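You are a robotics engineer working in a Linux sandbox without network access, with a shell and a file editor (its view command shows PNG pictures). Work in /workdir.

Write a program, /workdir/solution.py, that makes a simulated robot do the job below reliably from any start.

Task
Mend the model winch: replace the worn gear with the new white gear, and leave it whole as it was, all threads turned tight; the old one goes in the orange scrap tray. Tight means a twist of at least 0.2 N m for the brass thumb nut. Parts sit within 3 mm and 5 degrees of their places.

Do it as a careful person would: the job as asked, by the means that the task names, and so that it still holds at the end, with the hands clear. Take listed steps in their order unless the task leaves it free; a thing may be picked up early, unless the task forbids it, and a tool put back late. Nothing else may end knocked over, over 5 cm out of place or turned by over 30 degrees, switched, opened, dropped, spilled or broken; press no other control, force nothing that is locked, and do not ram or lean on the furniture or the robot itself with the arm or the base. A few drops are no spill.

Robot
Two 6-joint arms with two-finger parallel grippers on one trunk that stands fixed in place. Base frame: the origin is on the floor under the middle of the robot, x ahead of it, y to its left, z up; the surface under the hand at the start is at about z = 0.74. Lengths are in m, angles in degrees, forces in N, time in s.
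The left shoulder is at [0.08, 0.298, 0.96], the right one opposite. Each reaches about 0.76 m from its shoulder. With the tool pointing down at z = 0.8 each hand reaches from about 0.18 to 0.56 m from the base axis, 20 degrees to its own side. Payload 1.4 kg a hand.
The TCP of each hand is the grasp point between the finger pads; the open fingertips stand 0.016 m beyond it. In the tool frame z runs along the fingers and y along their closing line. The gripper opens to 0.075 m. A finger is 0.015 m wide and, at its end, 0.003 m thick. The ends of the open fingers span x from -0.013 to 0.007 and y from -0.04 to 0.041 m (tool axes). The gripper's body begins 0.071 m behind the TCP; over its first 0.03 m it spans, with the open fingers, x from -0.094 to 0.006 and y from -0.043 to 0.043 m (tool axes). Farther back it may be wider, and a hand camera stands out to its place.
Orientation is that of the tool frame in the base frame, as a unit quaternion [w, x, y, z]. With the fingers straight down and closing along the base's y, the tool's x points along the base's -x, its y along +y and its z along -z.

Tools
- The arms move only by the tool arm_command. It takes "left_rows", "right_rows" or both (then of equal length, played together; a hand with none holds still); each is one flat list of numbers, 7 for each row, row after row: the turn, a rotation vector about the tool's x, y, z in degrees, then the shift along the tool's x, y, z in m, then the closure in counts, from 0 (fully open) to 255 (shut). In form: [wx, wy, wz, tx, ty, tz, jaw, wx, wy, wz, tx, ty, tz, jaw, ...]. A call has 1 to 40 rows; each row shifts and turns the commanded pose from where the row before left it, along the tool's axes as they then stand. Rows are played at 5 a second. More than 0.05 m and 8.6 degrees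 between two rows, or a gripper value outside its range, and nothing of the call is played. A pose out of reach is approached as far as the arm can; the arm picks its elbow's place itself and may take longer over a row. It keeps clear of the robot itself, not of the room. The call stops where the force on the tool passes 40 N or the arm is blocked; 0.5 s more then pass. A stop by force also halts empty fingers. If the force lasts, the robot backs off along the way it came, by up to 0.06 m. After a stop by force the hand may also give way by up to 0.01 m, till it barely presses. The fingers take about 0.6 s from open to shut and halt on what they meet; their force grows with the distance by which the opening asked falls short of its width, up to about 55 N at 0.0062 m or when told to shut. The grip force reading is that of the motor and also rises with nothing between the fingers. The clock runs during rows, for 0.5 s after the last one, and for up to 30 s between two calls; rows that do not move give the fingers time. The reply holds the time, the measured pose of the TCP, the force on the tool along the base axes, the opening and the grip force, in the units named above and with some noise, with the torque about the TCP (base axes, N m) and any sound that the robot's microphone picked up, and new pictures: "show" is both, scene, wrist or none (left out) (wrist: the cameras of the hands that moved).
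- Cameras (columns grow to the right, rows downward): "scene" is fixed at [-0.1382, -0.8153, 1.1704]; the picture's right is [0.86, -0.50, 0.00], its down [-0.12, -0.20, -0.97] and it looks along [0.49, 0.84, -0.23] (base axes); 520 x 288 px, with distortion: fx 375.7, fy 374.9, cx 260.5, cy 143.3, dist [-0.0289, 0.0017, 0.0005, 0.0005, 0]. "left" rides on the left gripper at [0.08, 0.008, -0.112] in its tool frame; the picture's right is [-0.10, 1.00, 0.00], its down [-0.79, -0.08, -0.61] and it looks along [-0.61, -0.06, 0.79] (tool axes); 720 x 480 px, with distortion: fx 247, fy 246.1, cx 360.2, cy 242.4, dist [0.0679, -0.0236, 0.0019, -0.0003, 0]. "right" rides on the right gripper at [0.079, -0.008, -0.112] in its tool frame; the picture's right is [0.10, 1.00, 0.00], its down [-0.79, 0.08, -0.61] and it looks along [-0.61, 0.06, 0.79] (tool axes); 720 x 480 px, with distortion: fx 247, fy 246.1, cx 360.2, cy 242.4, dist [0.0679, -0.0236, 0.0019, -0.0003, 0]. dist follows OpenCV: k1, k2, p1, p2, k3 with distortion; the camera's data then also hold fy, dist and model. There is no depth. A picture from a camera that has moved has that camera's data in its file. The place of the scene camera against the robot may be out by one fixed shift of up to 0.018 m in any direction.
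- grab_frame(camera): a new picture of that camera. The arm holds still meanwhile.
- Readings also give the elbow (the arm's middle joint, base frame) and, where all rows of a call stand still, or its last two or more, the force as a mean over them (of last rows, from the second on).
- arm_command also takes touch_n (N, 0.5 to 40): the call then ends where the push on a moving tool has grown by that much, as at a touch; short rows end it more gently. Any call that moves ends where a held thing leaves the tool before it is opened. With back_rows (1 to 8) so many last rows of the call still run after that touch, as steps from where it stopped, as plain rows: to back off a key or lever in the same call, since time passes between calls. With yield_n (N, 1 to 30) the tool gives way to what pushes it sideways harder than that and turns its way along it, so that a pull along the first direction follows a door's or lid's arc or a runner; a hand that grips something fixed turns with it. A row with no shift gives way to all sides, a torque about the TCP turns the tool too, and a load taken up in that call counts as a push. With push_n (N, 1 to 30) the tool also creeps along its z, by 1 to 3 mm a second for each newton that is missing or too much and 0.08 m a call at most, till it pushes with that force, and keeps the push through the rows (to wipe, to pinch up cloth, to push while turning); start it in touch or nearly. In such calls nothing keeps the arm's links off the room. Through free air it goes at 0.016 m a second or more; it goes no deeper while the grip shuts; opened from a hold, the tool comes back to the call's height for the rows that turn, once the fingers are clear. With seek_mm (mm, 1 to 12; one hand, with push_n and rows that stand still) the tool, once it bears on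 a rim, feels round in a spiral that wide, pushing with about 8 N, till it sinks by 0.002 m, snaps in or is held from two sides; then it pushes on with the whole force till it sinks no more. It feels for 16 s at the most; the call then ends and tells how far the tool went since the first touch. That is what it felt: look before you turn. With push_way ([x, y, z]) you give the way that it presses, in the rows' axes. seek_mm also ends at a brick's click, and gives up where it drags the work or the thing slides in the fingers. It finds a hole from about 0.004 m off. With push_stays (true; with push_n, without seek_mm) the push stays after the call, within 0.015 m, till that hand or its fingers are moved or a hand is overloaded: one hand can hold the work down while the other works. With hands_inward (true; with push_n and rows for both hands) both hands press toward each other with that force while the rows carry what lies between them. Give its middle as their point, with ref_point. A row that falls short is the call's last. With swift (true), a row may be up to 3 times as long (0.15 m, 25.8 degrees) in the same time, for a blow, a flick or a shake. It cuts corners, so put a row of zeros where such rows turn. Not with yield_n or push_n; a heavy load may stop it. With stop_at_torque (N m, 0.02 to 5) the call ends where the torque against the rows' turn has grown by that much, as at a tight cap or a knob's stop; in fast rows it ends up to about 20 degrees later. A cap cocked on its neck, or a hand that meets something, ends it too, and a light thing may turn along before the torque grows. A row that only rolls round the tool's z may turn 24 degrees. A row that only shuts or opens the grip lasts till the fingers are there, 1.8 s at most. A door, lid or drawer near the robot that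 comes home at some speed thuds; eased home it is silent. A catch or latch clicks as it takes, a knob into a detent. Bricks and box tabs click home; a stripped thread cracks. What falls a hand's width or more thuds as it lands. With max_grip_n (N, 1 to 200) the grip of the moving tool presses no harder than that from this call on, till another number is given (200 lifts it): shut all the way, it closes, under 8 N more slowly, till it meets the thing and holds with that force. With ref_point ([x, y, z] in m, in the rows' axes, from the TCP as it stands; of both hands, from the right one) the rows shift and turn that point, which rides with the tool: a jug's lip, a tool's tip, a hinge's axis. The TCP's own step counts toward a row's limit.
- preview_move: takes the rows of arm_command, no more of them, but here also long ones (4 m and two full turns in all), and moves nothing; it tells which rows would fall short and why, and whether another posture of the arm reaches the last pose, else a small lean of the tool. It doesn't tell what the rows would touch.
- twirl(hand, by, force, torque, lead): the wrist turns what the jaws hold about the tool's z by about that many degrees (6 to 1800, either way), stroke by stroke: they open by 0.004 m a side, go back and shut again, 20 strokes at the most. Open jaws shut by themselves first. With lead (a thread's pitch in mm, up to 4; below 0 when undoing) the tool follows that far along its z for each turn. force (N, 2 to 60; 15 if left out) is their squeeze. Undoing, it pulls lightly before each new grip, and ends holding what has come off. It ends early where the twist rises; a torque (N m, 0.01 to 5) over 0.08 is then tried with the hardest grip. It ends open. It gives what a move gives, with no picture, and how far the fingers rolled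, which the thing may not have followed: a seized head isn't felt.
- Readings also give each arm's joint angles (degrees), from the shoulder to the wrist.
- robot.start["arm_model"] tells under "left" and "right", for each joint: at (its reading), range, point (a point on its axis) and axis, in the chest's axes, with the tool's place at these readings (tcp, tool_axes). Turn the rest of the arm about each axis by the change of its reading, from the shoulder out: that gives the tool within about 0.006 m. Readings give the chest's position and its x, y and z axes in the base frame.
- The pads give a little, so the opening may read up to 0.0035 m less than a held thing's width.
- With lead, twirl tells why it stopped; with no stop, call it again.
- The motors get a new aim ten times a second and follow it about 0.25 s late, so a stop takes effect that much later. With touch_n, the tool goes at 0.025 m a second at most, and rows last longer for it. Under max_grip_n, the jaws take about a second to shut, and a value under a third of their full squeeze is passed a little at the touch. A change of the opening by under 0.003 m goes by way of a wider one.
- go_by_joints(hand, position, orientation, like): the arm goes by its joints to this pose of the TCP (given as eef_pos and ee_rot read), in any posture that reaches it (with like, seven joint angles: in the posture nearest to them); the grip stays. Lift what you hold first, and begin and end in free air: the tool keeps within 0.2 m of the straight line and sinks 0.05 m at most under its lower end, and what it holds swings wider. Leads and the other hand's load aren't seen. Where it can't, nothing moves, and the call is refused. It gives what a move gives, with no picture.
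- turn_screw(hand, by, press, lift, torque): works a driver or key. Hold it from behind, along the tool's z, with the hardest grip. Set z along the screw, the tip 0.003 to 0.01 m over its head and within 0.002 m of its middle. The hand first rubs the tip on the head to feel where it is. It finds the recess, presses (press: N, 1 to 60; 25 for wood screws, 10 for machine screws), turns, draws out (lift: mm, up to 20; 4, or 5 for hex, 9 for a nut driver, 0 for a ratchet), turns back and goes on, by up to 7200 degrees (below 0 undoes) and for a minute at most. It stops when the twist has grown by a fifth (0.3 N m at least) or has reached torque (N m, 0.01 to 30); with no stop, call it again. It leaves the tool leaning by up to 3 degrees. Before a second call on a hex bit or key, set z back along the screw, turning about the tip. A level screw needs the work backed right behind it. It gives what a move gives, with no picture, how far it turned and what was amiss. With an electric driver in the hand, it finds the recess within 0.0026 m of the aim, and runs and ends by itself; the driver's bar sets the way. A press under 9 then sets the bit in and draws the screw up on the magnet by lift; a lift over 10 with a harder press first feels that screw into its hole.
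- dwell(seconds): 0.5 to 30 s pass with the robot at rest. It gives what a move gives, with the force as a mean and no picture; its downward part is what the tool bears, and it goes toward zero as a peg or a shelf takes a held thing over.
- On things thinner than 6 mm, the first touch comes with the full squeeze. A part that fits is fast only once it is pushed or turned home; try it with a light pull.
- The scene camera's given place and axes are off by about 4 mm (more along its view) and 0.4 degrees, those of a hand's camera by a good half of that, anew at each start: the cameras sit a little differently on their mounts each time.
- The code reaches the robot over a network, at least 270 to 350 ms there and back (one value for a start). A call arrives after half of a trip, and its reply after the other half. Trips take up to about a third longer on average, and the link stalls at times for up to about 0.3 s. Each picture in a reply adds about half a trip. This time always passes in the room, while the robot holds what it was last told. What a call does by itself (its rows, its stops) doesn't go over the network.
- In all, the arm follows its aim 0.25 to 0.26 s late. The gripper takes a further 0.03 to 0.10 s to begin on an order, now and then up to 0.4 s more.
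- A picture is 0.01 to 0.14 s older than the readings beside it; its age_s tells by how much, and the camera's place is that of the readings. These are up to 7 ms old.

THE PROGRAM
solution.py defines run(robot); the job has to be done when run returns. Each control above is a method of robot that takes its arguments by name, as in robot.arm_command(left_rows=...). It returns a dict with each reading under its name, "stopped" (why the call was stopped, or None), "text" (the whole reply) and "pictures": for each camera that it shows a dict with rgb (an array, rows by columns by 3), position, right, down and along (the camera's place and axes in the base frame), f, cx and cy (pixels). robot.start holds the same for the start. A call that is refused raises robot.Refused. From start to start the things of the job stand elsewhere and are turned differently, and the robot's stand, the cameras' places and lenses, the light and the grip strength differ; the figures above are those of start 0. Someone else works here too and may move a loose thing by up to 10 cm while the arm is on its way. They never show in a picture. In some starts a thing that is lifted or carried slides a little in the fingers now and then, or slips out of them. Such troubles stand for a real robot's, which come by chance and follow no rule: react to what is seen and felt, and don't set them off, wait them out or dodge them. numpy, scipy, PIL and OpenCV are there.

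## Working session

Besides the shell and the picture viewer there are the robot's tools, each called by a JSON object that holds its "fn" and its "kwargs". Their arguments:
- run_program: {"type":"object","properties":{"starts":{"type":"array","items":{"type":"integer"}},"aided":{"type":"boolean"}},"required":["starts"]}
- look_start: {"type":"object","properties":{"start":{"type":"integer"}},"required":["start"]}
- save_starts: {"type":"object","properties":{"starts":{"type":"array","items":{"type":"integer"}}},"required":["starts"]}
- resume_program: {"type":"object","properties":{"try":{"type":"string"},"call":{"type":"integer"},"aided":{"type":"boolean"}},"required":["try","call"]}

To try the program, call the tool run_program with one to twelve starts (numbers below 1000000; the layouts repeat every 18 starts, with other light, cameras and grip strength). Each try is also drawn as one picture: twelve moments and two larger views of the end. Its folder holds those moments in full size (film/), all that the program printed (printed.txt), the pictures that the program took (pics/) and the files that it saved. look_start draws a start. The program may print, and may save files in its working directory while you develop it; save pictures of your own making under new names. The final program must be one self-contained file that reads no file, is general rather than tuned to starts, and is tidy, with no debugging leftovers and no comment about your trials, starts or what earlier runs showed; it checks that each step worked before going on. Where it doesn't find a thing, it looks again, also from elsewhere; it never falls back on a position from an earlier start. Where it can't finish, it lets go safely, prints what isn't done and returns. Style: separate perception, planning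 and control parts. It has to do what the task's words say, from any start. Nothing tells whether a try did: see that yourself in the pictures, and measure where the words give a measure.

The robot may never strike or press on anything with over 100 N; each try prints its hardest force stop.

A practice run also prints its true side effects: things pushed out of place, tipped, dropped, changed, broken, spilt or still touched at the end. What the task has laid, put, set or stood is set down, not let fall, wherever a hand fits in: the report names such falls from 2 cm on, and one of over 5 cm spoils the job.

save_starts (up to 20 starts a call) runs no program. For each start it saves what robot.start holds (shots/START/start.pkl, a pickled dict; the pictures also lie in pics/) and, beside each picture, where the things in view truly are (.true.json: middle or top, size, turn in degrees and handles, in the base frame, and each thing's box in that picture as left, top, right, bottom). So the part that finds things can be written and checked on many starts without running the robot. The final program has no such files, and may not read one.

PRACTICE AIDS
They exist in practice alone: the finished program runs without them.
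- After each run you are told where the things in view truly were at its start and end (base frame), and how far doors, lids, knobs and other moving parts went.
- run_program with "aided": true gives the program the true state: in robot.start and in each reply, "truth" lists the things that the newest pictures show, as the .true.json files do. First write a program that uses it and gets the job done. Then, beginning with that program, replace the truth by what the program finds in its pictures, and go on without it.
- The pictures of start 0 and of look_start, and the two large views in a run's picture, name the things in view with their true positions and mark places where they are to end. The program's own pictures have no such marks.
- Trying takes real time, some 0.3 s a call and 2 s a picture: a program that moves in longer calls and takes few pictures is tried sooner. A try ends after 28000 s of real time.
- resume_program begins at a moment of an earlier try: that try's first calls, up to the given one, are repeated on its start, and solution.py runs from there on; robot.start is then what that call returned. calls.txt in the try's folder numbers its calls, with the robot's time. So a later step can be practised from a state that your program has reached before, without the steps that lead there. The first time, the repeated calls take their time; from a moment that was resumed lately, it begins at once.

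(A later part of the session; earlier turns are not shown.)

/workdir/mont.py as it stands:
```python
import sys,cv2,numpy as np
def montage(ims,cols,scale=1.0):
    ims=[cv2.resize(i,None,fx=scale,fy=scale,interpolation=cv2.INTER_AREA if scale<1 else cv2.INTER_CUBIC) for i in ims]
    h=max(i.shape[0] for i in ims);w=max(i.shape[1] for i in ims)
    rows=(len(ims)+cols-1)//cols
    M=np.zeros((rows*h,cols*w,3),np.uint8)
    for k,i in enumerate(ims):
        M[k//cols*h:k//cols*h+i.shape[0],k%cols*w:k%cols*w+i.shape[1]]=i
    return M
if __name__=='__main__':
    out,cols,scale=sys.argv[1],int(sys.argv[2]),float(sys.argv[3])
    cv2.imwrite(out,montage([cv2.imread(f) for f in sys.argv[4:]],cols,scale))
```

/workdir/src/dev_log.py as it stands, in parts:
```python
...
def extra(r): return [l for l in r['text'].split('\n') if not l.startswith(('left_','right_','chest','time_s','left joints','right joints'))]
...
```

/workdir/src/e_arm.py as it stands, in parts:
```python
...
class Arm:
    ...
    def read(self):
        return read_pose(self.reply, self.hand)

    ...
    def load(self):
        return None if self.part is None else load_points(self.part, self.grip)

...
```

{"fn": "run_program", "kwargs": {"starts": [20,24,25,27,32,33,34,22,19,21,28,30], "aided": true}}

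```text
start 20: the program ran to its end; ended at 1295 s after 666 calls; force stops 0; side effects: none; picture: runs/020_start20/film.png
truly, at the start (base frame, m): white gear middle [0.376, 0.019, 0.765], turned 59.0 degrees; winch drum middle [0.48, 0.118, 0.798], turned -90.0 degrees; bearing bar middle [0.48, 0.135, 0.823], turned -90.0 degrees; brass thumb nut middle [0.48, 0.197, 0.834], turned -90.0 degrees; brass thumb nut middle [0.48, 0.073, 0.834], turned -90.0 degrees; worn gear middle [0.48, 0.151, 0.789], turned -90.0 degrees; orange scrap tray top [0.476, -0.033, 0.757], turned -6.0 degrees; winch repair board middle [0.44, 0.135, 0.75], turned -90.0 degrees; winch housing middle [0.48, 0.135, 0.796], turned -90.0 degrees; orange scrap tray middle [0.476, -0.033, 0.763], turned -6.0 degrees; folded club t-shirt middle [0.44, -0.263, 0.771], turned -89.0 degrees; folded club t-shirt middle [0.448, -0.258, 0.75], turned -91.0 degrees
truly, at the end (base frame, m): white gear middle [0.48, 0.152, 0.789], turned 11.0 degrees; winch drum middle [0.48, 0.119, 0.798], turned -86.0 degrees; bearing bar middle [0.48, 0.136, 0.823], turned -90.0 degrees; brass thumb nut middle [0.481, 0.197, 0.834], turned -50.0 degrees; brass thumb nut middle [0.48, 0.073, 0.834], turned -177.0 degrees; worn gear middle [0.479, -0.033, 0.769], turned -68.0 degrees; orange scrap tray top [0.476, -0.033, 0.757], turned -6.0 degrees; folded club t-shirt middle [0.44, -0.263, 0.771], turned -89.0 degrees; folded club t-shirt middle [0.448, -0.258, 0.75], turned -91.0 degrees; winch repair board middle [0.44, 0.135, 0.75], turned -90.0 degrees; winch housing middle [0.48, 0.135, 0.796], turned -90.0 degrees
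The first thumb nut is down and tight, at a twist of 0.51 N m.
The second thumb nut is down and tight, at a twist of 0.48 N m.
Done: the winch is whole, with the white gear in it, and the worn gear lies in the tray.
calls 666 robot time 1294.3 real 2716 cpu 70

start 24: the program ran to its end; ended at 1190 s after 585 calls; force stops 0; side effects: none; picture: runs/020_start24/film.png
truly, at the start (base frame, m): white gear middle [0.254, -0.018, 0.765], turned -123.0 degrees; winch drum middle [0.43, 0.069, 0.798], turned -90.0 degrees; bearing bar middle [0.43, 0.085, 0.823], turned -90.0 degrees; brass thumb nut middle [0.43, 0.147, 0.834], turned -90.0 degrees; brass thumb nut middle [0.43, 0.023, 0.834], turned -90.0 degrees; worn gear middle [0.43, 0.102, 0.789], turned -90.0 degrees; orange scrap tray top [0.428, -0.074, 0.757], turned -34.0 degrees; orange scrap tray middle [0.428, -0.074, 0.763], turned -34.0 degrees; winch housing middle [0.43, 0.085, 0.796], turned -90.0 degrees; winch repair board middle [0.39, 0.085, 0.75], turned -90.0 degrees; folded club t-shirt middle [0.39, -0.313, 0.771], turned -89.0 degrees; folded club t-shirt middle [0.398, -0.308, 0.75], turned -91.0 degrees; winch leaflet middle [0.653, 0.286, 0.873], turned -92.0 degrees; teal club t-shirt middle [0.704, -0.106, 0.775], its own corners (two of the hem, then the upper outer ends) [[0.73, -0.149, 0.741], [0.693, -0.11, 0.741], [0.729, 0.004, 0.741], [0.738, -0.077, 0.741]], the middle of its top edge [0.723, -0.083, 0.806], 16% lying open
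truly, at the end (base frame, m): white gear middle [0.43, 0.102, 0.789], turned -158.0 degrees; winch drum middle [0.43, 0.069, 0.798], turned -87.0 degrees; bearing bar middle [0.43, 0.085, 0.823], turned -90.0 degrees; brass thumb nut middle [0.43, 0.024, 0.834], turned 16.0 degrees; brass thumb nut middle [0.43, 0.148, 0.834], turned -132.0 degrees; worn gear middle [0.428, -0.074, 0.769], turned -55.0 degrees; orange scrap tray top [0.428, -0.074, 0.757], turned -34.0 degrees; folded club t-shirt middle [0.39, -0.313, 0.771], turned -89.0 degrees; folded club t-shirt middle [0.398, -0.308, 0.75], turned -91.0 degrees
The first thumb nut is down and tight, at a twist of 0.44 N m.
The second thumb nut is down and tight, at a twist of 0.43 N m.
Done: the winch is whole, with the white gear in it, and the worn gear lies in the tray.
calls 585 robot time 1189.9 real 2532 cpu 67

start 25: the program ran to its end; ended at 1476 s after 734 calls; force stops 0; side effects: none; picture: runs/020_start25/film.png
truly, at the start (base frame, m): white gear middle [0.428, 0.189, 0.765], turned 44.0 degrees; winch drum middle [0.53, 0.169, 0.798], turned -90.0 degrees; bearing bar middle [0.53, 0.185, 0.823], turned -90.0 degrees; brass thumb nut middle [0.53, 0.247, 0.834], turned -90.0 degrees; brass thumb nut middle [0.53, 0.123, 0.834], turned -90.0 degrees; worn gear middle [0.53, 0.202, 0.789], turned -90.0 degrees; orange scrap tray top [0.441, 0.003, 0.757], turned -153.0 degrees; orange scrap tray middle [0.441, 0.003, 0.763], turned -153.0 degrees; winch repair board middle [0.49, 0.185, 0.75], turned -90.0 degrees; winch housing middle [0.53, 0.185, 0.796], turned -90.0 degrees; folded club t-shirt middle [0.49, -0.213, 0.771], turned -89.0 degrees; folded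 club t-shirt middle [0.498, -0.208, 0.75], turned -91.0 degrees
truly, at the end (base frame, m): white gear middle [0.53, 0.201, 0.789], turned -32.0 degrees; winch drum middle [0.53, 0.168, 0.798], turned -88.0 degrees; bearing bar middle [0.53, 0.185, 0.823], turned -91.0 degrees; brass thumb nut middle [0.53, 0.247, 0.834], turned -34.0 degrees; brass thumb nut middle [0.529, 0.123, 0.834], turned 49.0 degrees; worn gear middle [0.44, 0.006, 0.769], turned -41.0 degrees; orange scrap tray top [0.441, 0.003, 0.757], turned -153.0 degrees; folded club t-shirt middle [0.49, -0.213, 0.771], turned -89.0 degrees; folded club t-shirt middle [0.498, -0.208, 0.75], turned -91.0 degrees; winch repair board middle [0.49, 0.185, 0.75], turned -90.0 degrees
TROUBLE 284 the drum does not come off
Once more, as the drum does not come off.
TROUBLE 308 the drum does not come off
Once more, as the drum does not come off.
The first thumb nut is down and tight, at a twist of 0.43 N m.
The second thumb nut is down and tight, at a twist of 0.35 N m.
Done: the winch is whole, with the white gear in it, and the worn gear lies in the tray.
calls 734 robot time 1476.0 real 3065 cpu 73

start 27: the program ran to its end; ended at 1267 s after 601 calls; force stops 0; side effects: none; picture: runs/020_start27/film.png
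truly, at the start (base frame, m): white gear middle [0.358, 0.054, 0.765], turned -19.0 degrees; winch drum middle [0.48, 0.118, 0.798], turned -90.0 degrees; bearing bar middle [0.48, 0.135, 0.823], turned -90.0 degrees; brass thumb nut middle [0.48, 0.197, 0.834], turned -90.0 degrees; brass thumb nut middle [0.48, 0.073, 0.834], turned -90.0 degrees; worn gear middle [0.48, 0.151, 0.789], turned -90.0 degrees; orange scrap tray top [0.528, -0.01, 0.757], turned -179.0 degrees; winch repair board middle [0.44, 0.135, 0.75], turned -90.0 degrees; winch housing middle [0.48, 0.135, 0.796], turned -90.0 degrees; folded club t-shirt middle [0.44, -0.263, 0.771], turned -89.0 degrees; orange scrap tray middle [0.528, -0.01, 0.763], turned -179.0 degrees; folded club t-shirt middle [0.448, -0.258, 0.75], turned -91.0 degrees
truly, at the end (base frame, m): white gear middle [0.48, 0.151, 0.789], turned -75.0 degrees; winch drum middle [0.48, 0.118, 0.798], turned -83.0 degrees; bearing bar middle [0.48, 0.135, 0.823], turned -90.0 degrees; brass thumb nut middle [0.48, 0.197, 0.834], turned 150.0 degrees; brass thumb nut middle [0.48, 0.073, 0.834], turned -47.0 degrees; worn gear middle [0.517, -0.011, 0.769], turned -18.0 degrees; orange scrap tray top [0.528, -0.01, 0.757], turned -179.0 degrees; folded club t-shirt middle [0.44, -0.263, 0.771], turned -89.0 degrees; folded club t-shirt middle [0.448, -0.258, 0.75], turned -91.0 degrees; winch repair board middle [0.44, 0.135, 0.75], turned -90.0 degrees; winch housing middle [0.48, 0.135, 0.796], turned -90.0 degrees
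TROUBLE 77 the first thumb nut does not come off
Once more, as the first thumb nut does not come off.
The first thumb nut is down and tight, at a twist of 0.42 N m.
The second thumb nut is down and tight, at a twist of 0.45 N m.
Done: the winch is whole, with the white gear in it, and the worn gear lies in the tray.
calls 601 robot time 1267.1 real 2838 cpu 84

start 32: the program ran to its end; ended at 1306 s after 679 calls; force stops 0; side effects: none; picture: runs/020_start32/film.png
truly, at the start (base frame, m): white gear middle [0.502, 0.269, 0.765], turned -173.0 degrees; winch drum middle [0.48, 0.119, 0.798], turned -90.0 degrees; bearing bar middle [0.48, 0.135, 0.823], turned -90.0 degrees; brass thumb nut middle [0.48, 0.197, 0.834], turned -90.0 degrees; brass thumb nut middle [0.48, 0.073, 0.834], turned -90.0 degrees; worn gear middle [0.48, 0.152, 0.789], turned -90.0 degrees; orange scrap tray top [0.452, -0.025, 0.757], turned 121.0 degrees; orange scrap tray middle [0.452, -0.025, 0.763], turned 121.0 degrees; winch repair board middle [0.44, 0.135, 0.75], turned -90.0 degrees; winch housing middle [0.48, 0.135, 0.796], turned -90.0 degrees; folded club t-shirt middle [0.44, -0.263, 0.771], turned -89.0 degrees; folded club t-shirt middle [0.448, -0.258, 0.75], turned -91.0 degrees
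truly, at the end (base frame, m): white gear middle [0.48, 0.151, 0.789], turned 93.0 degrees; winch drum middle [0.48, 0.118, 0.798], turned 75.0 degrees; bearing bar middle [0.48, 0.135, 0.823], turned -90.0 degrees; brass thumb nut middle [0.48, 0.197, 0.834], turned -116.0 degrees; brass thumb nut middle [0.48, 0.073, 0.834], turned 157.0 degrees; worn gear middle [0.455, -0.028, 0.769], turned -45.0 degrees; orange scrap tray top [0.452, -0.025, 0.757], turned 121.0 degrees; folded club t-shirt middle [0.44, -0.263, 0.771], turned -89.0 degrees; folded club t-shirt middle [0.448, -0.258, 0.75], turned -91.0 degrees; winch repair board middle [0.44, 0.135, 0.75], turned -90.0 degrees
TROUBLE 70 the first thumb nut does not come off
Once more, as the first thumb nut does not come off.
The first thumb nut is down and tight, at a twist of 0.44 N m.
The second thumb nut is down and tight, at a twist of 0.47 N m.
Done: the winch is whole, with the white gear in it, and the worn gear lies in the tray.
calls 679 robot time 1306.4 real 2748 cpu 67

start 33: the program ran to its end; ended at 1309 s after 657 calls; force stops 0; side effects: none; picture: runs/020_start33/film.png
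truly, at the start (base frame, m): white gear middle [0.355, -0.132, 0.765], turned 99.0 degrees; winch drum middle [0.43, 0.018, 0.798], turned -90.0 degrees; bearing bar middle [0.43, 0.035, 0.823], turned -90.0 degrees; brass thumb nut middle [0.43, 0.097, 0.834], turned -90.0 degrees; brass thumb nut middle [0.43, -0.027, 0.834], turned -90.0 degrees; worn gear middle [0.43, 0.051, 0.789], turned -90.0 degrees; orange scrap tray top [0.445, -0.165, 0.757], turned -90.0 degrees; winch housing middle [0.43, 0.035, 0.796], turned -90.0 degrees; winch repair board middle [0.39, 0.035, 0.75], turned -90.0 degrees; orange scrap tray middle [0.445, -0.165, 0.763], turned -90.0 degrees; folded club t-shirt middle [0.39, -0.363, 0.771], turned -89.0 degrees; folded club t-shirt middle [0.398, -0.358, 0.75], turned -91.0 degrees; winch leaflet middle [0.711, 0.219, 0.873], turned -98.0 degrees
truly, at the end (base frame, m): white gear middle [0.43, 0.052, 0.789], turned 67.0 degrees; winch drum middle [0.43, 0.019, 0.798], turned -96.0 degrees; bearing bar middle [0.43, 0.035, 0.823], turned -91.0 degrees; brass thumb nut middle [0.43, 0.097, 0.834], turned -119.0 degrees; brass thumb nut middle [0.43, -0.027, 0.834], turned -175.0 degrees; worn gear middle [0.454, -0.166, 0.769], turned -140.0 degrees; folded club t-shirt middle [0.39, -0.363, 0.771], turned -89.0 degrees; folded club t-shirt middle [0.398, -0.358, 0.75], turned -91.0 degrees; orange scrap tray middle [0.445, -0.165, 0.763], turned -90.0 degrees
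The first thumb nut is down and tight, at a twist of 0.50 N m.
The second thumb nut is down and tight, at a twist of 0.36 N m.
Done: the winch is whole, with the white gear in it, and the worn gear lies in the tray.
calls 657 robot time 1308.7 real 2871 cpu 73

start 34: the program ran to its end; ended at 1095 s after 606 calls; force stops 0; side effects: none; picture: runs/020_start34/film.png
truly, at the start (base frame, m): white gear middle [0.409, 0.311, 0.765], turned -148.0 degrees; winch drum middle [0.48, 0.168, 0.798], turned -90.0 degrees; bearing bar middle [0.48, 0.185, 0.823], turned -90.0 degrees; brass thumb nut middle [0.48, 0.247, 0.834], turned -90.0 degrees; brass thumb nut middle [0.48, 0.123, 0.834], turned -90.0 degrees; worn gear middle [0.48, 0.201, 0.789], turned -90.0 degrees; orange scrap tray top [0.458, -0.007, 0.757], turned -34.0 degrees; orange scrap tray middle [0.458, -0.007, 0.763], turned -34.0 degrees; winch repair board middle [0.44, 0.185, 0.75], turned -90.0 degrees; winch housing middle [0.48, 0.185, 0.796], turned -90.0 degrees; folded club t-shirt middle [0.44, -0.213, 0.771], turned -89.0 degrees; folded club t-shirt middle [0.448, -0.208, 0.75], turned -91.0 degrees
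truly, at the end (base frame, m): white gear middle [0.48, 0.201, 0.789], turned 115.0 degrees; winch drum middle [0.48, 0.168, 0.798], turned -94.0 degrees; bearing bar middle [0.48, 0.185, 0.823], turned -90.0 degrees; brass thumb nut middle [0.48, 0.247, 0.834], turned 15.0 degrees; brass thumb nut middle [0.48, 0.123, 0.834], turned 8.0 degrees; worn gear middle [0.46, -0.008, 0.769], turned -34.0 degrees; orange scrap tray top [0.458, -0.007, 0.757], turned -34.0 degrees; folded club t-shirt middle [0.44, -0.213, 0.771], turned -89.0 degrees; folded club t-shirt middle [0.448, -0.208, 0.75], turned -91.0 degrees; winch repair board middle [0.44, 0.185, 0.75], turned -90.0 degrees; winch housing middle [0.48, 0.185, 0.796], turned -90.0 degrees
TROUBLE 65 the first thumb nut does not come off
Once more, as the first thumb nut does not come off.
The first thumb nut is down and tight, at a twist of 0.42 N m.
The second thumb nut is down and tight, at a twist of 0.53 N m.
Done: the winch is whole, with the white gear in it, and the worn gear lies in the tray.
calls 606 robot time 1095.2 real 2326 cpu 59

start 22: the program ran to its end; ended at 1535 s after 776 calls; force stops 0; side effects: none; picture: runs/020_start22/film.png
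truly, at the start (base frame, m): white gear middle [0.443, 0.06, 0.765], turned -81.0 degrees; winch drum middle [0.53, 0.118, 0.798], turned -90.0 degrees; bearing bar middle [0.53, 0.135, 0.823], turned -90.0 degrees; brass thumb nut middle [0.53, 0.197, 0.834], turned -90.0 degrees; brass thumb nut middle [0.53, 0.073, 0.834], turned -90.0 degrees; worn gear middle [0.53, 0.151, 0.789], turned -90.0 degrees; orange scrap tray top [0.545, -0.065, 0.757], turned -90.0 degrees; winch repair board middle [0.49, 0.135, 0.75], turned -90.0 degrees; winch housing middle [0.53, 0.135, 0.796], turned -90.0 degrees; orange scrap tray middle [0.545, -0.065, 0.763], turned -90.0 degrees; folded club t-shirt middle [0.49, -0.263, 0.771], turned -89.0 degrees; folded club t-shirt middle [0.498, -0.258, 0.75], turned -91.0 degrees
truly, at the end (base frame, m): white gear middle [0.53, 0.151, 0.789], turned -132.0 degrees; winch drum middle [0.53, 0.118, 0.798], turned -91.0 degrees; bearing bar middle [0.53, 0.135, 0.823], turned -90.0 degrees; brass thumb nut middle [0.531, 0.197, 0.834], turned -92.0 degrees; brass thumb nut middle [0.53, 0.073, 0.834], turned -89.0 degrees; worn gear middle [0.546, -0.068, 0.769], turned -129.0 degrees; orange scrap tray top [0.545, -0.065, 0.757], turned -90.0 degrees; folded club t-shirt middle [0.49, -0.263, 0.771], turned -89.0 degrees; folded club t-shirt middle [0.498, -0.258, 0.75], turned -91.0 degrees
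The first thumb nut is down and tight, at a twist of 0.42 N m.
The second thumb nut is down and tight, at a twist of 0.41 N m.
Done: the winch is whole, with the white gear in it, and the worn gear lies in the tray.
calls 776 robot time 1535.1 real 3172 cpu 80

start 19: the program ran to its end; ended at 559 s after 229 calls; force stops 0; side effects: none; picture: runs/020_start19/film.png
truly, at the start (base frame, m): white gear middle [0.349, 0.123, 0.765], turned 104.0 degrees; winch drum middle [0.48, 0.119, 0.798], turned -90.0 degrees; bearing bar middle [0.48, 0.135, 0.823], turned -90.0 degrees; brass thumb nut middle [0.48, 0.197, 0.834], turned -90.0 degrees; brass thumb nut middle [0.48, 0.073, 0.834], turned -90.0 degrees; worn gear middle [0.48, 0.152, 0.789], turned -90.0 degrees; orange scrap tray top [0.47, -0.043, 0.757], turned -80.0 degrees; orange scrap tray middle [0.47, -0.043, 0.763], turned -80.0 degrees; winch repair board middle [0.44, 0.135, 0.75], turned -90.0 degrees; winch housing middle [0.48, 0.135, 0.796], turned -90.0 degrees; folded club t-shirt middle [0.44, -0.263, 0.771], turned -89.0 degrees; folded club t-shirt middle [0.448, -0.258, 0.75], turned -91.0 degrees
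truly, at the end (base frame, m): white gear middle [0.349, 0.123, 0.765], turned 104.0 degrees; winch drum middle [0.48, 0.118, 0.798], turned -90.0 degrees; bearing bar middle [0.48, 0.134, 0.823], turned -90.0 degrees; brass thumb nut middle [0.445, 0.262, 0.76], turned -116.0 degrees; brass thumb nut middle [0.48, 0.073, 0.84], turned -3.0 degrees; worn gear middle [0.48, 0.151, 0.789], turned -90.0 degrees; orange scrap tray top [0.47, -0.043, 0.757], turned -80.0 degrees; folded club t-shirt middle [0.44, -0.263, 0.771], turned -89.0 degrees; folded club t-shirt middle [0.448, -0.258, 0.75], turned -91.0 degrees; winch repair board middle [0.44, 0.135, 0.75], turned -90.0 degrees
TROUBLE 178 the second thumb nut slipped out of the fingers
Once more, as the second thumb nut slipped out of the fingers.
TROUBLE 195 the fingers slid off the second thumb nut
Once more, as the fingers slid off the second thumb nut.
TROUBLE 215 the fingers slid off the second thumb nut
Once more, as the fingers slid off the second thumb nut.
TROUBLE 225 the fingers slid off the second thumb nut
Stopped, as the fingers slid off the second thumb nut. Not done: take off the second thumb nut; lift off the bearing bar; lift off the drum; put the worn gear in the tray; fit the white gear; fit the drum; fit the bearing bar; screw the first thumb nut tight; screw the second thumb nut tight; see that the worn gear is still in the tray
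calls 229 robot time 559.2 real 1162 cpu 16

start 21: the program ran to its end; ended at 1114 s after 575 calls; force stops 0; side effects: none; picture: runs/020_start21/film.png
truly, at the start (base frame, m): white gear middle [0.327, 0.027, 0.765], turned -80.0 degrees; winch drum middle [0.48, 0.168, 0.798], turned -90.0 degrees; bearing bar middle [0.48, 0.185, 0.823], turned -90.0 degrees; brass thumb nut middle [0.48, 0.247, 0.834], turned -90.0 degrees; brass thumb nut middle [0.48, 0.123, 0.834], turned -90.0 degrees; worn gear middle [0.48, 0.201, 0.789], turned -90.0 degrees; orange scrap tray top [0.458, 0.018, 0.757], turned 81.0 degrees; winch repair board middle [0.44, 0.185, 0.75], turned -90.0 degrees; winch housing middle [0.48, 0.185, 0.796], turned -90.0 degrees; orange scrap tray middle [0.458, 0.018, 0.763], turned 81.0 degrees; folded club t-shirt middle [0.44, -0.213, 0.771], turned -89.0 degrees; folded club t-shirt middle [0.448, -0.208, 0.75], turned -91.0 degrees; winch leaflet middle [0.729, 0.355, 0.873], turned -90.0 degrees
truly, at the end (base frame, m): white gear middle [0.48, 0.201, 0.789], turned -130.0 degrees; winch drum middle [0.48, 0.168, 0.798], turned -96.0 degrees; bearing bar middle [0.48, 0.184, 0.823], turned -91.0 degrees; brass thumb nut middle [0.48, 0.247, 0.834], turned -60.0 degrees; brass thumb nut middle [0.48, 0.123, 0.834], turned 69.0 degrees; worn gear middle [0.461, 0.019, 0.769], turned -30.0 degrees; orange scrap tray top [0.458, 0.018, 0.757], turned 81.0 degrees; folded club t-shirt middle [0.44, -0.213, 0.771], turned -89.0 degrees; folded club t-shirt middle [0.448, -0.208, 0.75], turned -91.0 degrees; winch repair board middle [0.44, 0.185, 0.75], turned -90.0 degrees; winch housing middle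 [0.48, 0.185, 0.796], turned -90.0 degrees
The first thumb nut is down and tight, at a twist of 0.47 N m.
The second thumb nut is down and tight, at a twist of 0.38 N m.
Done: the winch is whole, with the white gear in it, and the worn gear lies in the tray.
calls 575 robot time 1114.2 real 2486 cpu 61

start 28: the program ran to its end; ended at 1180 s after 596 calls; force stops 0; side effects: none; picture: runs/020_start28/film.png
truly, at the start (base frame, m): white gear middle [0.265, -0.037, 0.765], turned -42.0 degrees; winch drum middle [0.43, 0.018, 0.798], turned -90.0 degrees; bearing bar middle [0.43, 0.035, 0.823], turned -90.0 degrees; brass thumb nut middle [0.43, 0.097, 0.834], turned -90.0 degrees; brass thumb nut middle [0.43, -0.027, 0.834], turned -90.0 degrees; worn gear middle [0.43, 0.051, 0.789], turned -90.0 degrees; orange scrap tray top [0.423, -0.148, 0.757], turned 16.0 degrees; winch housing middle [0.43, 0.035, 0.796], turned -90.0 degrees; winch repair board middle [0.39, 0.035, 0.75], turned -90.0 degrees; orange scrap tray middle [0.423, -0.148, 0.763], turned 16.0 degrees; winch leaflet middle [0.645, 0.187, 0.873], turned -91.0 degrees; folded club t-shirt middle [0.39, -0.363, 0.771], turned -89.0 degrees; folded club t-shirt middle [0.398, -0.358, 0.75], turned -91.0 degrees
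truly, at the end (base frame, m): white gear middle [0.43, 0.051, 0.789], turned -72.0 degrees; winch drum middle [0.43, 0.018, 0.798], turned -91.0 degrees; bearing bar middle [0.43, 0.035, 0.823], turned -90.0 degrees; brass thumb nut middle [0.43, 0.097, 0.834], turned 174.0 degrees; brass thumb nut middle [0.43, -0.027, 0.834], turned 71.0 degrees; worn gear middle [0.423, -0.149, 0.769], turned -164.0 degrees; orange scrap tray top [0.423, -0.148, 0.757], turned 16.0 degrees; folded club t-shirt middle [0.39, -0.363, 0.771], turned -89.0 degrees; folded club t-shirt middle [0.398, -0.358, 0.75], turned -91.0 degrees; orange scrap tray middle [0.423, -0.148, 0.763], turned 16.0 degrees
The first thumb nut is down and tight, at a twist of 0.42 N m.
The second thumb nut is down and tight, at a twist of 0.38 N m.
Done: the winch is whole, with the white gear in it, and the worn gear lies in the tray.
calls 596 robot time 1179.5 real 2682 cpu 62

start 30: the program ran to its end; ended at 1169 s after 625 calls; force stops 0; side effects: none; picture: runs/020_start30/film.png
truly, at the start (base frame, m): white gear middle [0.229, 0.05, 0.765], turned -9.0 degrees; winch drum middle [0.38, 0.119, 0.798], turned -90.0 degrees; bearing bar middle [0.38, 0.135, 0.823], turned -90.0 degrees; brass thumb nut middle [0.38, 0.197, 0.834], turned -90.0 degrees; brass thumb nut middle [0.38, 0.073, 0.834], turned -90.0 degrees; worn gear middle [0.38, 0.152, 0.789], turned -90.0 degrees; orange scrap tray top [0.396, -0.046, 0.757], turned 69.0 degrees; orange scrap tray middle [0.396, -0.046, 0.763], turned 69.0 degrees; winch housing middle [0.38, 0.135, 0.796], turned -90.0 degrees; winch repair board middle [0.34, 0.135, 0.75], turned -90.0 degrees; folded club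 t-shirt middle [0.34, -0.263, 0.771], turned -89.0 degrees; folded club t-shirt middle [0.348, -0.258, 0.75], turned -91.0 degrees; winch leaflet middle [0.64, 0.307, 0.873], turned -89.0 degrees; teal club t-shirt middle [0.654, -0.056, 0.775], its own corners (two of the hem, then the upper outer ends) [[0.68, -0.099, 0.741], [0.643, -0.06, 0.741], [0.679, 0.054, 0.741], [0.688, -0.027, 0.741]], the middle of its top edge [0.673, -0.033, 0.806], 16% lying open
truly, at the end (base frame, m): white gear middle [0.38, 0.151, 0.789], turned -43.0 degrees; winch drum middle [0.38, 0.118, 0.798], turned -84.0 degrees; bearing bar middle [0.38, 0.135, 0.823], turned -90.0 degrees; brass thumb nut middle [0.38, 0.197, 0.834], turned 54.0 degrees; brass thumb nut middle [0.38, 0.073, 0.834], turned -101.0 degrees; worn gear middle [0.397, -0.046, 0.769], turned -44.0 degrees; orange scrap tray top [0.396, -0.046, 0.757], turned 69.0 degrees; folded club t-shirt middle [0.34, -0.263, 0.771], turned -89.0 degrees; folded club t-shirt middle [0.348, -0.258, 0.75], turned -91.0 degrees; winch repair board middle [0.34, 0.135, 0.75], turned -90.0 degrees; winch housing middle [0.38, 0.135, 0.796], turned -90.0 degrees
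TROUBLE 279 the white gear hangs on its pins
Once more, as the white gear hangs on its pins.
TROUBLE 408 the first thumb nut slipped out of the fingers
Once more, as the first thumb nut slipped out of the fingers.
The first thumb nut is down and tight, at a twist of 0.41 N m.
The second thumb nut is down and tight, at a twist of 0.40 N m.
Done: the winch is whole, with the white gear in it, and the worn gear lies in the tray.
calls 625 robot time 1168.8 real 2592 cpu 85
```

```bash
cd /workdir; awk '$1>=150' runs/020_start19/trace.txt | cut -c1-240
```

```text
151 383s look l (3.2 -56.4 99.9) y-140 t8 gap 44.7 F[1.6, 0.0, 0.0] M-0.02 fit 96/147  jump 2.7mm 0.4d
151 383s = measure True second (0.3 -61.3 80.5) y0.4 t0.0 true(0 -62 80 y-8 t0) 74/80
154 386s look l (4.0 -59.9 102.3) y-140 t8 gap 44.7 F[-3.6, 2.5, -0.2] M-0.03 fit 97/155  jump 1.7mm 0.3d
154 386s = measure True second (0.3 -61.3 80.7) y0.4 t0.0 true(0 -62 80 y-8 t0) 76/80
154 386s = align [1.57 1.47 0.47] of [1.8 2.1 3. ]
155 389s look l (3.3 -59.6 123.4) y-140 t8 gap 44.7 F[1.1, -0.7, -0.1] M0.01 fit 116/168  jump 1.1mm 0.3d
155 389s = measure True second (0.3 -61.3 80.6) y0.4 t0.0 true(0 -62 80 y-8 t0) 75/80
155 389s take second thumb nut
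155 389s  travel left (-0.1 -62.2 100.1) y70 t0
156 397s   look l (-1.5 -66.2 128.2) y70 t0 gap 44.7 F[0.2, -0.7, -0.4] M-0.02 fit 166/199  jump 1.8mm 0.3d
156 397s  = measure True white  (-131.3 -11.8 0.0) y1.5 t0.0 true(-131 -12 0 y104 t0) 102/108
156 397s  = measure True scrap  (-9.4 -177.9 0.0) y99.9 t0.0 true(-10 -178 0 y-80 t0) 31/31
160 400s  look l (0.3 -63.7 117.9) y70 t0 gap 44.7 F[-1.7, -0.3, -0.7] M0.01 fit 206/222  jump 0.5mm 0.1d
160 400s  = measure True second (0.1 -62.1 80.0) y0.2 t0.0 true(0 -62 80 y-8 t0) 70/80
160 400s  = align [0.93 1.88 0.29] of [2.  2.5 3. ]
167 408s  look l (-0.9 -62.2 97.8) y70 t0 gap 44.7 F[0.2, 0.6, -0.2] M-0.01 fit 170/183  jump 0.3mm 0.2d
167 408s  = measure True second (0.0 -62.3 80.1) y0.3 t0.0 true(0 -62 80 y-8 t0) 67/80
169 410s  look l (0.9 -63.3 99.8) y70 t0 gap 44.7 F[-0.9, 0.2, -0.4] M-0.01 fit 177/189  jump 0.7mm 0.1d
169 410s  = measure True second (-0.0 -62.5 79.9) y0.3 t0.0 true(0 -62 80 y-8 t0) 67/80
171 412s  look l (-0.7 -63.4 98.3) y70 t0 gap 44.7 F[-4.4, 2.0, -0.7] M0.04 fit 172/185  jump 0.7mm 0.1d
171 412s  = measure True second (-0.0 -62.6 79.8) y0.3 t0.0 true(0 -62 80 y-8 t0) 69/80
171 412s  = align [0.42 0.94 0.2 ] of [1.2 1.4 2. ]
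173 416s  look l (-0.2 -63.1 96.3) y70 t0 gap 24.6 F[-0.2, 0.3, 0.8] M-0.02 fit 195/207  jump 1.5mm 0.3d
173 416s  = measure True second (-0.1 -62.7 79.8) y0.1 t0.0 true(-1 -62 81 y-7 t0) 38/48
174 418s  look l (0.0 -63.0 103.1) y70 t0 gap 24.6 F[-0.9, -0.1, -0.4] M-0.02 fit 200/213  jump 0.4mm 0.2d second (0.0 -62.5 86.6) y0.1 t0.3 true(-1 -62 87 y-7 t0) 39/49 38/50 40/50
177 421s  look l (-0.3 -62.8 107.5) y70 t1 gap 24.6 F[-1.6, 0.0, -1.1] M0.01 fit 202/214  jump 0.2mm 0.1d second (-0.4 -62.3 91.1) y0.1 t0.4 true(-1 -62 92 y-7 t0) 38/48 40/51 40/50
177 421s set_down second thumb nut
177 421s  travel left (-91.3 -94.8 16.5) y-50 t0
178 423s   TROUBLE the second thumb nut slipped out of the fingers
178 423s free_hands 
179 425s find second thumb nut
179 425s  travel left (-4.3 -59.7 117.3) y-28 t15
180 429s   look l (-4.7 -59.0 122.2) y-27 t15 gap 75.2 F[2.5, -0.5, -0.6] M-0.05 fit 101/111  jump 1.2mm 0.6d
180 429s  = measure True second (-0.2 -62.8 80.1) y0.0 t0.0 true(-1 -62 80 y-5 t0) 66/80
180 429s  = measure True second (-0.2 -62.8 80.1) y0.0 t0.0 true(-1 -62 80 y-5 t0) 66/80
180 429s __init__ second thumb nut 1
180 429s  travel left (2.3 -60.7 100.2) y-140 t8
182 436s   look l (4.9 -60.4 120.8) y-140 t7 gap 45.4 F[-1.5, 1.6, -0.9] M0.04 fit 141/169  jump 2.1mm 0.1d
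185 439s  look l (1.4 -60.9 113.9) y-140 t8 gap 45.4 F[3.9, -1.9, 0.2] M0.03 fit 134/164  jump 2.1mm 0.3d
185 439s  = measure True second (-0.2 -62.8 80.0) y0.0 t0.0 true(-1 -62 80 y-5 t0) 74/80
185 439s  = align [0.98 0.28 0.27] of [2.  2.5 3. ]
185 439s = __init__ left tilt 8 220..445
188 442s look l (1.8 -61.4 99.7) y-140 t8 gap 45.4 F[-0.9, 0.0, 0.0] M0.00 fit 123/155  jump 1.3mm 0.1d
188 442s = measure True second (-0.2 -62.8 80.2) y0.0 t0.0 true(-1 -62 80 y-5 t0) 74/80
188 442s = align [0.83 0.71 0.25] of [1.8 2.1 3. ]
189 450s = turn (30,) turns 0.62 rise 6.0 l (-0.6 -59.6 98.8) y83 t10 gap 24.6 F[-3.1, 3.5, 0.3] M-0.38
191 456s look l (2.1 -61.4 98.9) y-140 t8 gap 44.6 F[-2.0, 1.2, 0.0] M0.00 fit 127/159  jump 1.1mm 0.3d
191 456s = measure True second (-0.2 -62.8 79.6) y0.0 t0.0 true(0 -62 80 y-2 t0) 70/80
191 456s = align [0.81 0.87 0.55] of [1.8 2.1 3. ]
192 464s = turn (30,) turns 1.25 rise 6.0 l (-0.2 -59.9 102.4) y83 t9 gap 24.5 F[-1.1, 3.7, 0.9] M-0.39
194 469s look l (2.3 -60.0 99.4) y-140 t8 gap 44.5 F[3.4, -2.9, 0.0] M0.01 fit 116/157  jump 1.3mm 0.4d
194 469s = measure True second (-0.2 -62.8 79.5) y0.0 t0.0 true(0 -62 80 y-2 t0) 68/80
194 469s = align [0.71 0.29 0.46] of [1.8 2.1 3. ]
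195 478s REPLY l (1.2 -41.7 101.2) y86 t12 gap 0.0 F[1.0, -0.7, 0.3] M-0.01 stopped in row 30 (left hand): the held thing left the tool; the commanded pose is now the measured one
195 478s TROUBLE the fingers slid off the second thumb nut
195 478s free_hands 
196 480s __init__ second thumb nut 1
196 480s  travel left (2.3 -60.7 99.7) y-140 t8
199 491s   look l (3.9 -60.4 116.2) y-140 t9 gap 44.9 F[2.9, -1.0, 0.8] M0.01 fit 135/168  jump 1.1mm 0.3d
202 493s  look l (3.0 -61.9 115.5) y-140 t8 gap 44.9 F[-1.1, 1.1, 0.2] M-0.02 fit 132/166  jump 1.0mm 0.2d
202 493s  = measure True second (-0.2 -62.8 79.4) y0.0 t0.0 true(0 -62 80 y-4 t0) 73/80
202 493s  = align [1.47 1.97 0.48] of [2.  2.5 3. ]
202 493s = __init__ left tilt 8 220..445
205 496s look l (1.7 -61.4 99.1) y-140 t8 gap 44.9 F[0.7, 0.1, 0.0] M0.02 fit 122/156  jump 0.5mm 0.1d
205 496s = measure True second (-0.2 -62.8 79.8) y0.0 t0.0 true(0 -62 80 y-4 t0) 71/80
205 496s = align [0.95 0.87 0.36] of [1.8 2.1 3. ]
206 505s = turn (30,) turns 0.62 rise 6.0 l (-0.6 -62.9 96.9) y82 t9 gap 24.7 F[0.0, 1.2, -0.7] M-0.29
211 513s look l (0.9 -62.0 100.2) y-140 t8 gap 45.0 F[-3.0, 1.4, -0.9] M0.01 fit 129/159  jump 1.7mm 0.3d
211 513s = measure True second (-0.2 -62.8 79.5) y0.0 t0.0 true(0 -62 80 y-2 t0) 70/80
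214 516s look l (1.9 -61.4 100.4) y-140 t8 gap 45.0 F[0.4, -1.3, 0.5] M0.01 fit 121/155  jump 0.9mm 0.2d
214 516s = measure True second (-0.2 -62.8 79.5) y0.0 t0.0 true(0 -62 80 y-2 t0) 72/80
214 516s = align [0.74 0.66 0.25] of [1.8 2.1 3. ]
215 525s REPLY l (1.8 -43.7 99.1) y85 t12 gap 0.0 F[1.2, -0.5, 0.4] M0.01 stopped in row 30 (left hand): the held thing left the tool; the commanded pose is now the measured one
215 525s TROUBLE the fingers slid off the second thumb nut
215 525s free_hands 
216 526s __init__ second thumb nut 1
216 526s  travel left (2.3 -60.7 99.7) y-140 t8
218 536s   look l (4.0 -55.8 118.0) y-139 t8 gap 44.9 F[0.1, 0.1, 0.8] M-0.01 fit 138/167  jump 2.4mm 0.2d
221 538s  look l (1.9 -60.5 114.0) y-140 t8 gap 44.9 F[0.0, 0.5, -1.3] M0.00 fit 133/166  jump 0.3mm 0.1d
221 538s  = measure True second (-0.2 -62.8 79.3) y0.0 t0.0 true(0 -62 80 y-5 t0) 70/80
221 538s  = align [0.52 0.56 0.43] of [2.  2.5 3. ]
221 538s = __init__ left tilt 8 220..445
224 541s look l (1.1 -60.9 98.7) y-140 t8 gap 44.9 F[-4.0, 2.1, -0.7] M-0.01 fit 117/151  jump 0.9mm 0.2d
224 541s = measure True second (-0.2 -62.8 79.6) y0.0 t0.0 true(0 -62 80 y-5 t0) 71/80
224 541s = align [1.26 1.11 0.41] of [1.8 2.1 3. ]
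225 550s REPLY l (0.6 -41.9 98.7) y86 t13 gap 0.2 F[0.2, -0.3, 0.3] M-0.01 stopped in row 30 (left hand): the held thing left the tool; the commanded pose is now the measured one
225 550s TROUBLE the fingers slid off the second thumb nut
225 550s free_hands 
```

```bash
cd /workdir; grep "= turn" runs/020_start19/trace.txt | cut -c1-200 | head -30; sed -n '175,182p' runs/020_start19/calls.txt | cut -c1-400; cat > /tmp/a.py <<'E'
exec(open('/workdir/ov.py').read())
log,notes=load('/workdir/runs/020_start19')
for i in range(173,181):
    n,k,r=log[i]; rows=np.array(k.get('left_rows',[])).reshape(-1,7)
    print(i,n,len(rows),rows[:,:6].sum(0)*[1,1,1,1e3,1e3,1e3],{a:b for a,b in k.items() if 'rows' not in a},r.get('left_eef_pos'),r.get('left_finger_gap'),r.get('left_ft_force'),r.get('stopped'),extra(r))
E
python3 /tmp/a.py
```

```text
10 30s = turn (60, 45) turns 0.12 rise 0.1 l (-1.3 62.9 92.7) y-81 t0 gap 24.6 F[-2.8, 0.8, -1.8] M-0.06
11 33s = turn (30,) turns 0.64 rise 0.6 l (-0.4 59.1 93.9) y104 t0 gap 24.8 F[3.2, -1.6, 0.6] M-0.08
15 42s = turn (60, 45) turns 0.76 rise 0.5 l (-1.0 64.2 94.1) y-81 t1 gap 24.8 F[-2.1, 1.8, 0.0] M-0.07
16 46s = turn (30,) turns 1.28 rise 1.0 l (0.8 59.5 95.0) y105 t0 gap 24.9 F[0.6, -0.4, 1.7] M-0.04
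20 57s = turn (30,) turns 1.92 rise 1.6 l (0.2 60.9 95.7) y105 t0 gap 24.9 F[0.6, -0.3, 2.1] M-0.04
24 67s = turn (30,) turns 2.56 rise 2.2 l (0.2 61.1 96.6) y105 t0 gap 25.2 F[1.9, -0.8, 2.2] M-0.09
28 78s = turn (30,) turns 3.19 rise 2.6 l (0.2 60.1 96.4) y105 t0 gap 24.6 F[-2.1, -0.6, 0.0] M-0.06
32 89s = turn (30,) turns 3.83 rise 3.4 l (0.2 61.5 97.6) y105 t0 gap 24.3 F[1.2, -0.4, 1.7] M-0.08
36 99s = turn (30,) turns 4.47 rise 4.0 l (0.1 59.6 100.4) y105 t0 gap 25.1 F[1.3, -0.5, 2.6] M-0.03
40 110s = turn (30,) turns 5.11 rise 4.7 l (-0.1 59.8 100.7) y104 t0 gap 24.9 F[2.8, -0.2, 1.0] M-0.05
44 120s = turn (30,) turns 5.75 rise 5.3 l (-0.2 59.7 101.2) y105 t0 gap 24.8 F[-3.2, -1.2, 0.1] M-0.06
50 133s = turn (30,) turns 6.39 rise 5.9 l (0.5 59.3 99.1) y105 t0 gap 25.2 F[-2.0, -1.2, 0.1] M0.01
61 151s = turn (30,) turns 7.03 rise 5.8 l (0.9 61.4 97.7) y105 t0 gap 24.5 F[2.8, -0.3, 0.7] M-0.02
64 160s = turn (30,) turns 7.67 rise 6.0 l (-0.5 58.9 99.6) y104 t0 gap 24.6 F[-0.3, -0.9, 2.8] M0.00
103 230s = turn (60, 45) turns 0.12 rise 0.6 l (1.4 -57.7 94.7) y-96 t8 gap 24.5 F[-2.1, 0.6, -0.2] M-0.01
104 236s = turn (30,) turns 0.62 rise 1.1 l (-1.3 -64.3 95.1) y85 t8 gap 24.5 F[-3.3, 2.1, 1.9] M-0.11
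107 250s = turn (30,) turns 1.25 rise 1.5 l (-1.0 -63.2 97.0) y85 t8 gap 24.6 F[-1.9, 2.0, 0.8] M-0.12
110 263s = turn (30,) turns 1.88 rise 2.3 l (-1.2 -65.5 98.6) y84 t8 gap 24.5 F[4.1, -2.5, 2.0] M-0.07
113 276s = turn (30,) turns 2.50 rise 3.1 l (-1.0 -65.0 98.5) y84 t8 gap 25.0 F[-2.7, 1.0, 1.3] M-0.03
117 291s = turn (30,) turns 3.12 rise 3.6 l (-0.4 -63.3 101.5) y84 t8 gap 24.2 F[2.3, -0.7, 1.3] M-0.07
124 309s = turn (30,) turns 3.75 rise 4.1 l (-1.1 -64.1 99.0) y85 t8 gap 24.8 F[2.1, -2.1, -0.8] M-0.01
129 325s = turn (30,) turns 4.38 rise 5.3 l (-1.2 -64.5 98.8) y84 t8 gap 24.5 F[-1.3, 0.2, -0.2] M-0.07
134 341s = turn (30,) turns 5.00 rise 5.9 l (-1.6 -66.3 100.4) y84 t8 gap 25.2 F[4.4, -3.3, 0.3] M-0.05
138 356s = turn (30,) turns 5.62 rise 6.0 l (-2.3 -64.7 100.2) y84 t8 gap 24.4 F[-1.0, 0.0, 0.1] M-0.06
147 376s = turn (30,) turns 6.25 rise 6.0 l (-0.7 -63.8 101.7) y85 t8 gap 24.8 F[0.4, -0.7, -1.1] M-0.03
189 450s = turn (30,) turns 0.62 rise 6.0 l (-0.6 -59.6 98.8) y83 t10 gap 24.6 F[-3.1, 3.5, 0.3] M-0.38
192 464s = turn (30,) turns 1.25 rise 6.0 l (-0.2 -59.9 102.4) y83 t9 gap 24.5 F[-1.1, 3.7, 0.9] M-0.39
206 505s = turn (30,) turns 0.62 rise 6.0 l (-0.6 -62.9 96.9) y82 t9 gap 24.7 F[0.0, 1.2, -0.7] M-0.29
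175 419.6 s arm_command
176 420.7 s arm_command
177 421.2 s grab_frame
178 422.9 s arm_command
179 424.6 s arm_command
180 429.1 s arm_command
181 430.8 s arm_command
182 436.3 s arm_command
173 arm_command 2 [ 0.   -0.15 -0.05 -1.37 -0.91  3.78] {'show': 'wrist'} [0.4787, 0.0741, 0.8491] 0.0246 [-0.2, 0.3, 0.8] None []
174 arm_command 6 [ -0.07   0.09   0.     0.54   0.38 -13.88] {'show': 'wrist'} [0.4786, 0.0742, 0.8561] 0.0246 [-0.9, -0.1, -0.4] None []
175 arm_command 1 [-0.08  0.15 -0.1   0.15  0.33 -1.58] {} [0.4769, 0.0742, 0.8565] 0.0246 [1.0, 0.1, 0.0] None []
176 arm_command 1 [ 0.28  0.04 -0.06 -0.16 -0.88 -4.37] {} [0.4781, 0.0743, 0.8605] 0.0246 [-1.6, 0.0, -1.1] None []
177 grab_frame 0 [0. 0. 0. 0. 0. 0.] {'camera': 'left'} None None None None ['taken']
178 arm_command 1 [-0.    0.04  0.05  0.37  0.37 -6.36] {} [0.4787, 0.0745, 0.8681] 0.0191 [-3.5, 1.0, -0.7] None []
179 arm_command 1 [0. 0. 0. 0. 0. 0.] {} [0.479, 0.0734, 0.8704] 0.038 [0.2, 0.7, 0.8] None []
180 arm_command 16 [10.13 -9.01 98.95  1.52 18.73 -3.06] {'show': 'wrist'} [0.4756, 0.0775, 0.874] 0.0752 [2.5, -0.5, -0.6] None []
```

```bash
cd /workdir; awk '$1>=48 && $1<=100' runs/020_start34/trace.txt | cut -c1-220 | grep -v "= align\|scrap\|white"
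```

```text
54 128s  look l (-0.9 62.7 96.0) y-10 t0 gap 44.5 F[-0.6, 0.6, -0.6] M0.00 fit 153/165  jump 1.4mm 0.1d
54 128s  = measure True first  (-0.4 61.9 78.5) y0.1 t0.0 true(0 62 80 y-53 t0) 65/80
58 132s  look l (-1.1 62.9 98.0) y-10 t0 gap 44.5 F[0.3, -0.1, 0.6] M-0.02 fit 161/165  jump 1.2mm 0.3d
58 132s  = measure True first  (-0.2 62.0 78.4) y0.1 t0.0 true(0 62 80 y-53 t0) 64/80
60 136s  look l (-1.0 62.3 98.8) y-10 t0 gap 24.6 F[-0.4, -0.4, 0.4] M0.00 fit 154/166  jump 0.7mm 0.1d
60 136s  = measure True first  (0.0 62.1 78.1) y-0.0 t0.0 true(0 62 80 y-53 t0) 43/52
61 138s  look l (-0.7 62.4 99.1) y-10 t0 gap 24.6 F[-2.8, 0.8, -4.8] M0.01 fit 157/166  jump 1.6mm 0.4d first  (0.3 62.1 78.5) y-0.0 t0.2 true(1 62 80 y-53 t0) 40/52 44/50 48/51
65 144s  TROUBLE the first thumb nut does not come off
65 144s free_hands 
65 144s __init__ first thumb nut 1
65 144s  travel left (1.6 63.6 97.0) y-125 t0
68 151s   look l (3.7 68.0 116.0) y-124 t1 gap 45.4 F[1.5, -0.8, -0.2] M0.00 fit 137/142  jump 2.4mm 0.7d
71 153s  look l (0.7 62.9 110.5) y-125 t0 gap 45.4 F[1.2, -0.8, -1.4] M-0.01 fit 133/141  jump 0.1mm 0.1d
71 153s  = measure True first  (0.3 62.1 79.9) y-0.1 t0.0 true(1 62 80 y-52 t0) 72/80
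74 156s  look l (0.8 62.7 114.1) y-125 t0 gap 45.4 F[-2.4, 0.9, -0.5] M-0.01 fit 142/147  jump 0.7mm 0.3d
74 156s  = measure True first  (0.3 62.1 79.9) y-0.1 t0.0 true(1 62 80 y-52 t0) 71/80
74 156s = __init__ left tilt 0 235..465
78 160s look l (0.5 62.8 99.9) y-125 t0 gap 45.4 F[-0.2, -0.8, 0.3] M0.02 fit 129/133  jump 0.5mm 0.3d
78 160s = measure True first  (0.3 62.1 79.8) y-0.1 t0.0 true(1 62 80 y-52 t0) 77/80
79 166s = turn (30,) turns 0.64 rise 6.0 l (1.5 62.5 100.2) y105 t0 gap 24.4 F[3.1, -0.1, 0.9] M-0.04
82 170s look l (-0.0 61.9 99.8) y-125 t0 gap 44.5 F[0.7, -1.0, 0.1] M0.02 fit 128/133  jump 1.2mm 0.2d
82 170s = measure True first  (0.3 62.1 80.4) y-0.1 t0.0 true(0 62 80 y178 t0) 73/80
83 176s = turn (30,) turns 1.28 rise 6.0 l (0.8 61.9 100.1) y105 t0 gap 24.9 F[2.9, -0.2, 1.7] M0.01
86 181s look l (1.3 64.2 99.7) y-125 t0 gap 44.9 F[2.7, -0.3, 0.4] M-0.01 fit 127/133  jump 1.9mm 0.3d
86 181s = measure True first  (0.3 62.1 80.3) y-0.1 t0.0 true(1 62 80 y49 t0) 72/80
87 183s look l (0.6 63.7 122.5) y-125 t0 gap 44.9 F[0.7, -1.3, 0.1] M0.03 fit 155/159  jump 1.8mm 0.2d
87 183s = measure True first  (0.3 62.1 80.4) y-0.1 t0.0 true(1 62 80 y49 t0) 71/80
87 183s take first thumb nut
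87 183s  travel left (-0.7 62.3 99.9) y-10 t0
88 188s   look l (-1.7 61.2 120.1) y-11 t0 gap 44.9 F[-0.9, -0.5, 0.7] M0.02 fit 171/175  jump 1.0mm 0.5d
90 190s  look l (-0.9 61.7 115.4) y-10 t0 gap 44.9 F[4.2, -1.3, 0.0] M0.06 fit 167/170  jump 1.4mm 0.2d
90 190s  = measure True first  (0.4 62.3 79.9) y-0.1 t0.0 true(1 62 80 y49 t0) 74/79
97 197s  look l (-0.5 64.2 96.8) y-10 t0 gap 44.9 F[3.7, -1.3, 0.0] M0.05 fit 165/166  jump 2.4mm 0.4d
97 197s  = measure True first  (0.3 62.4 80.2) y0.0 t0.0 true(1 62 80 y49 t0) 67/80
```

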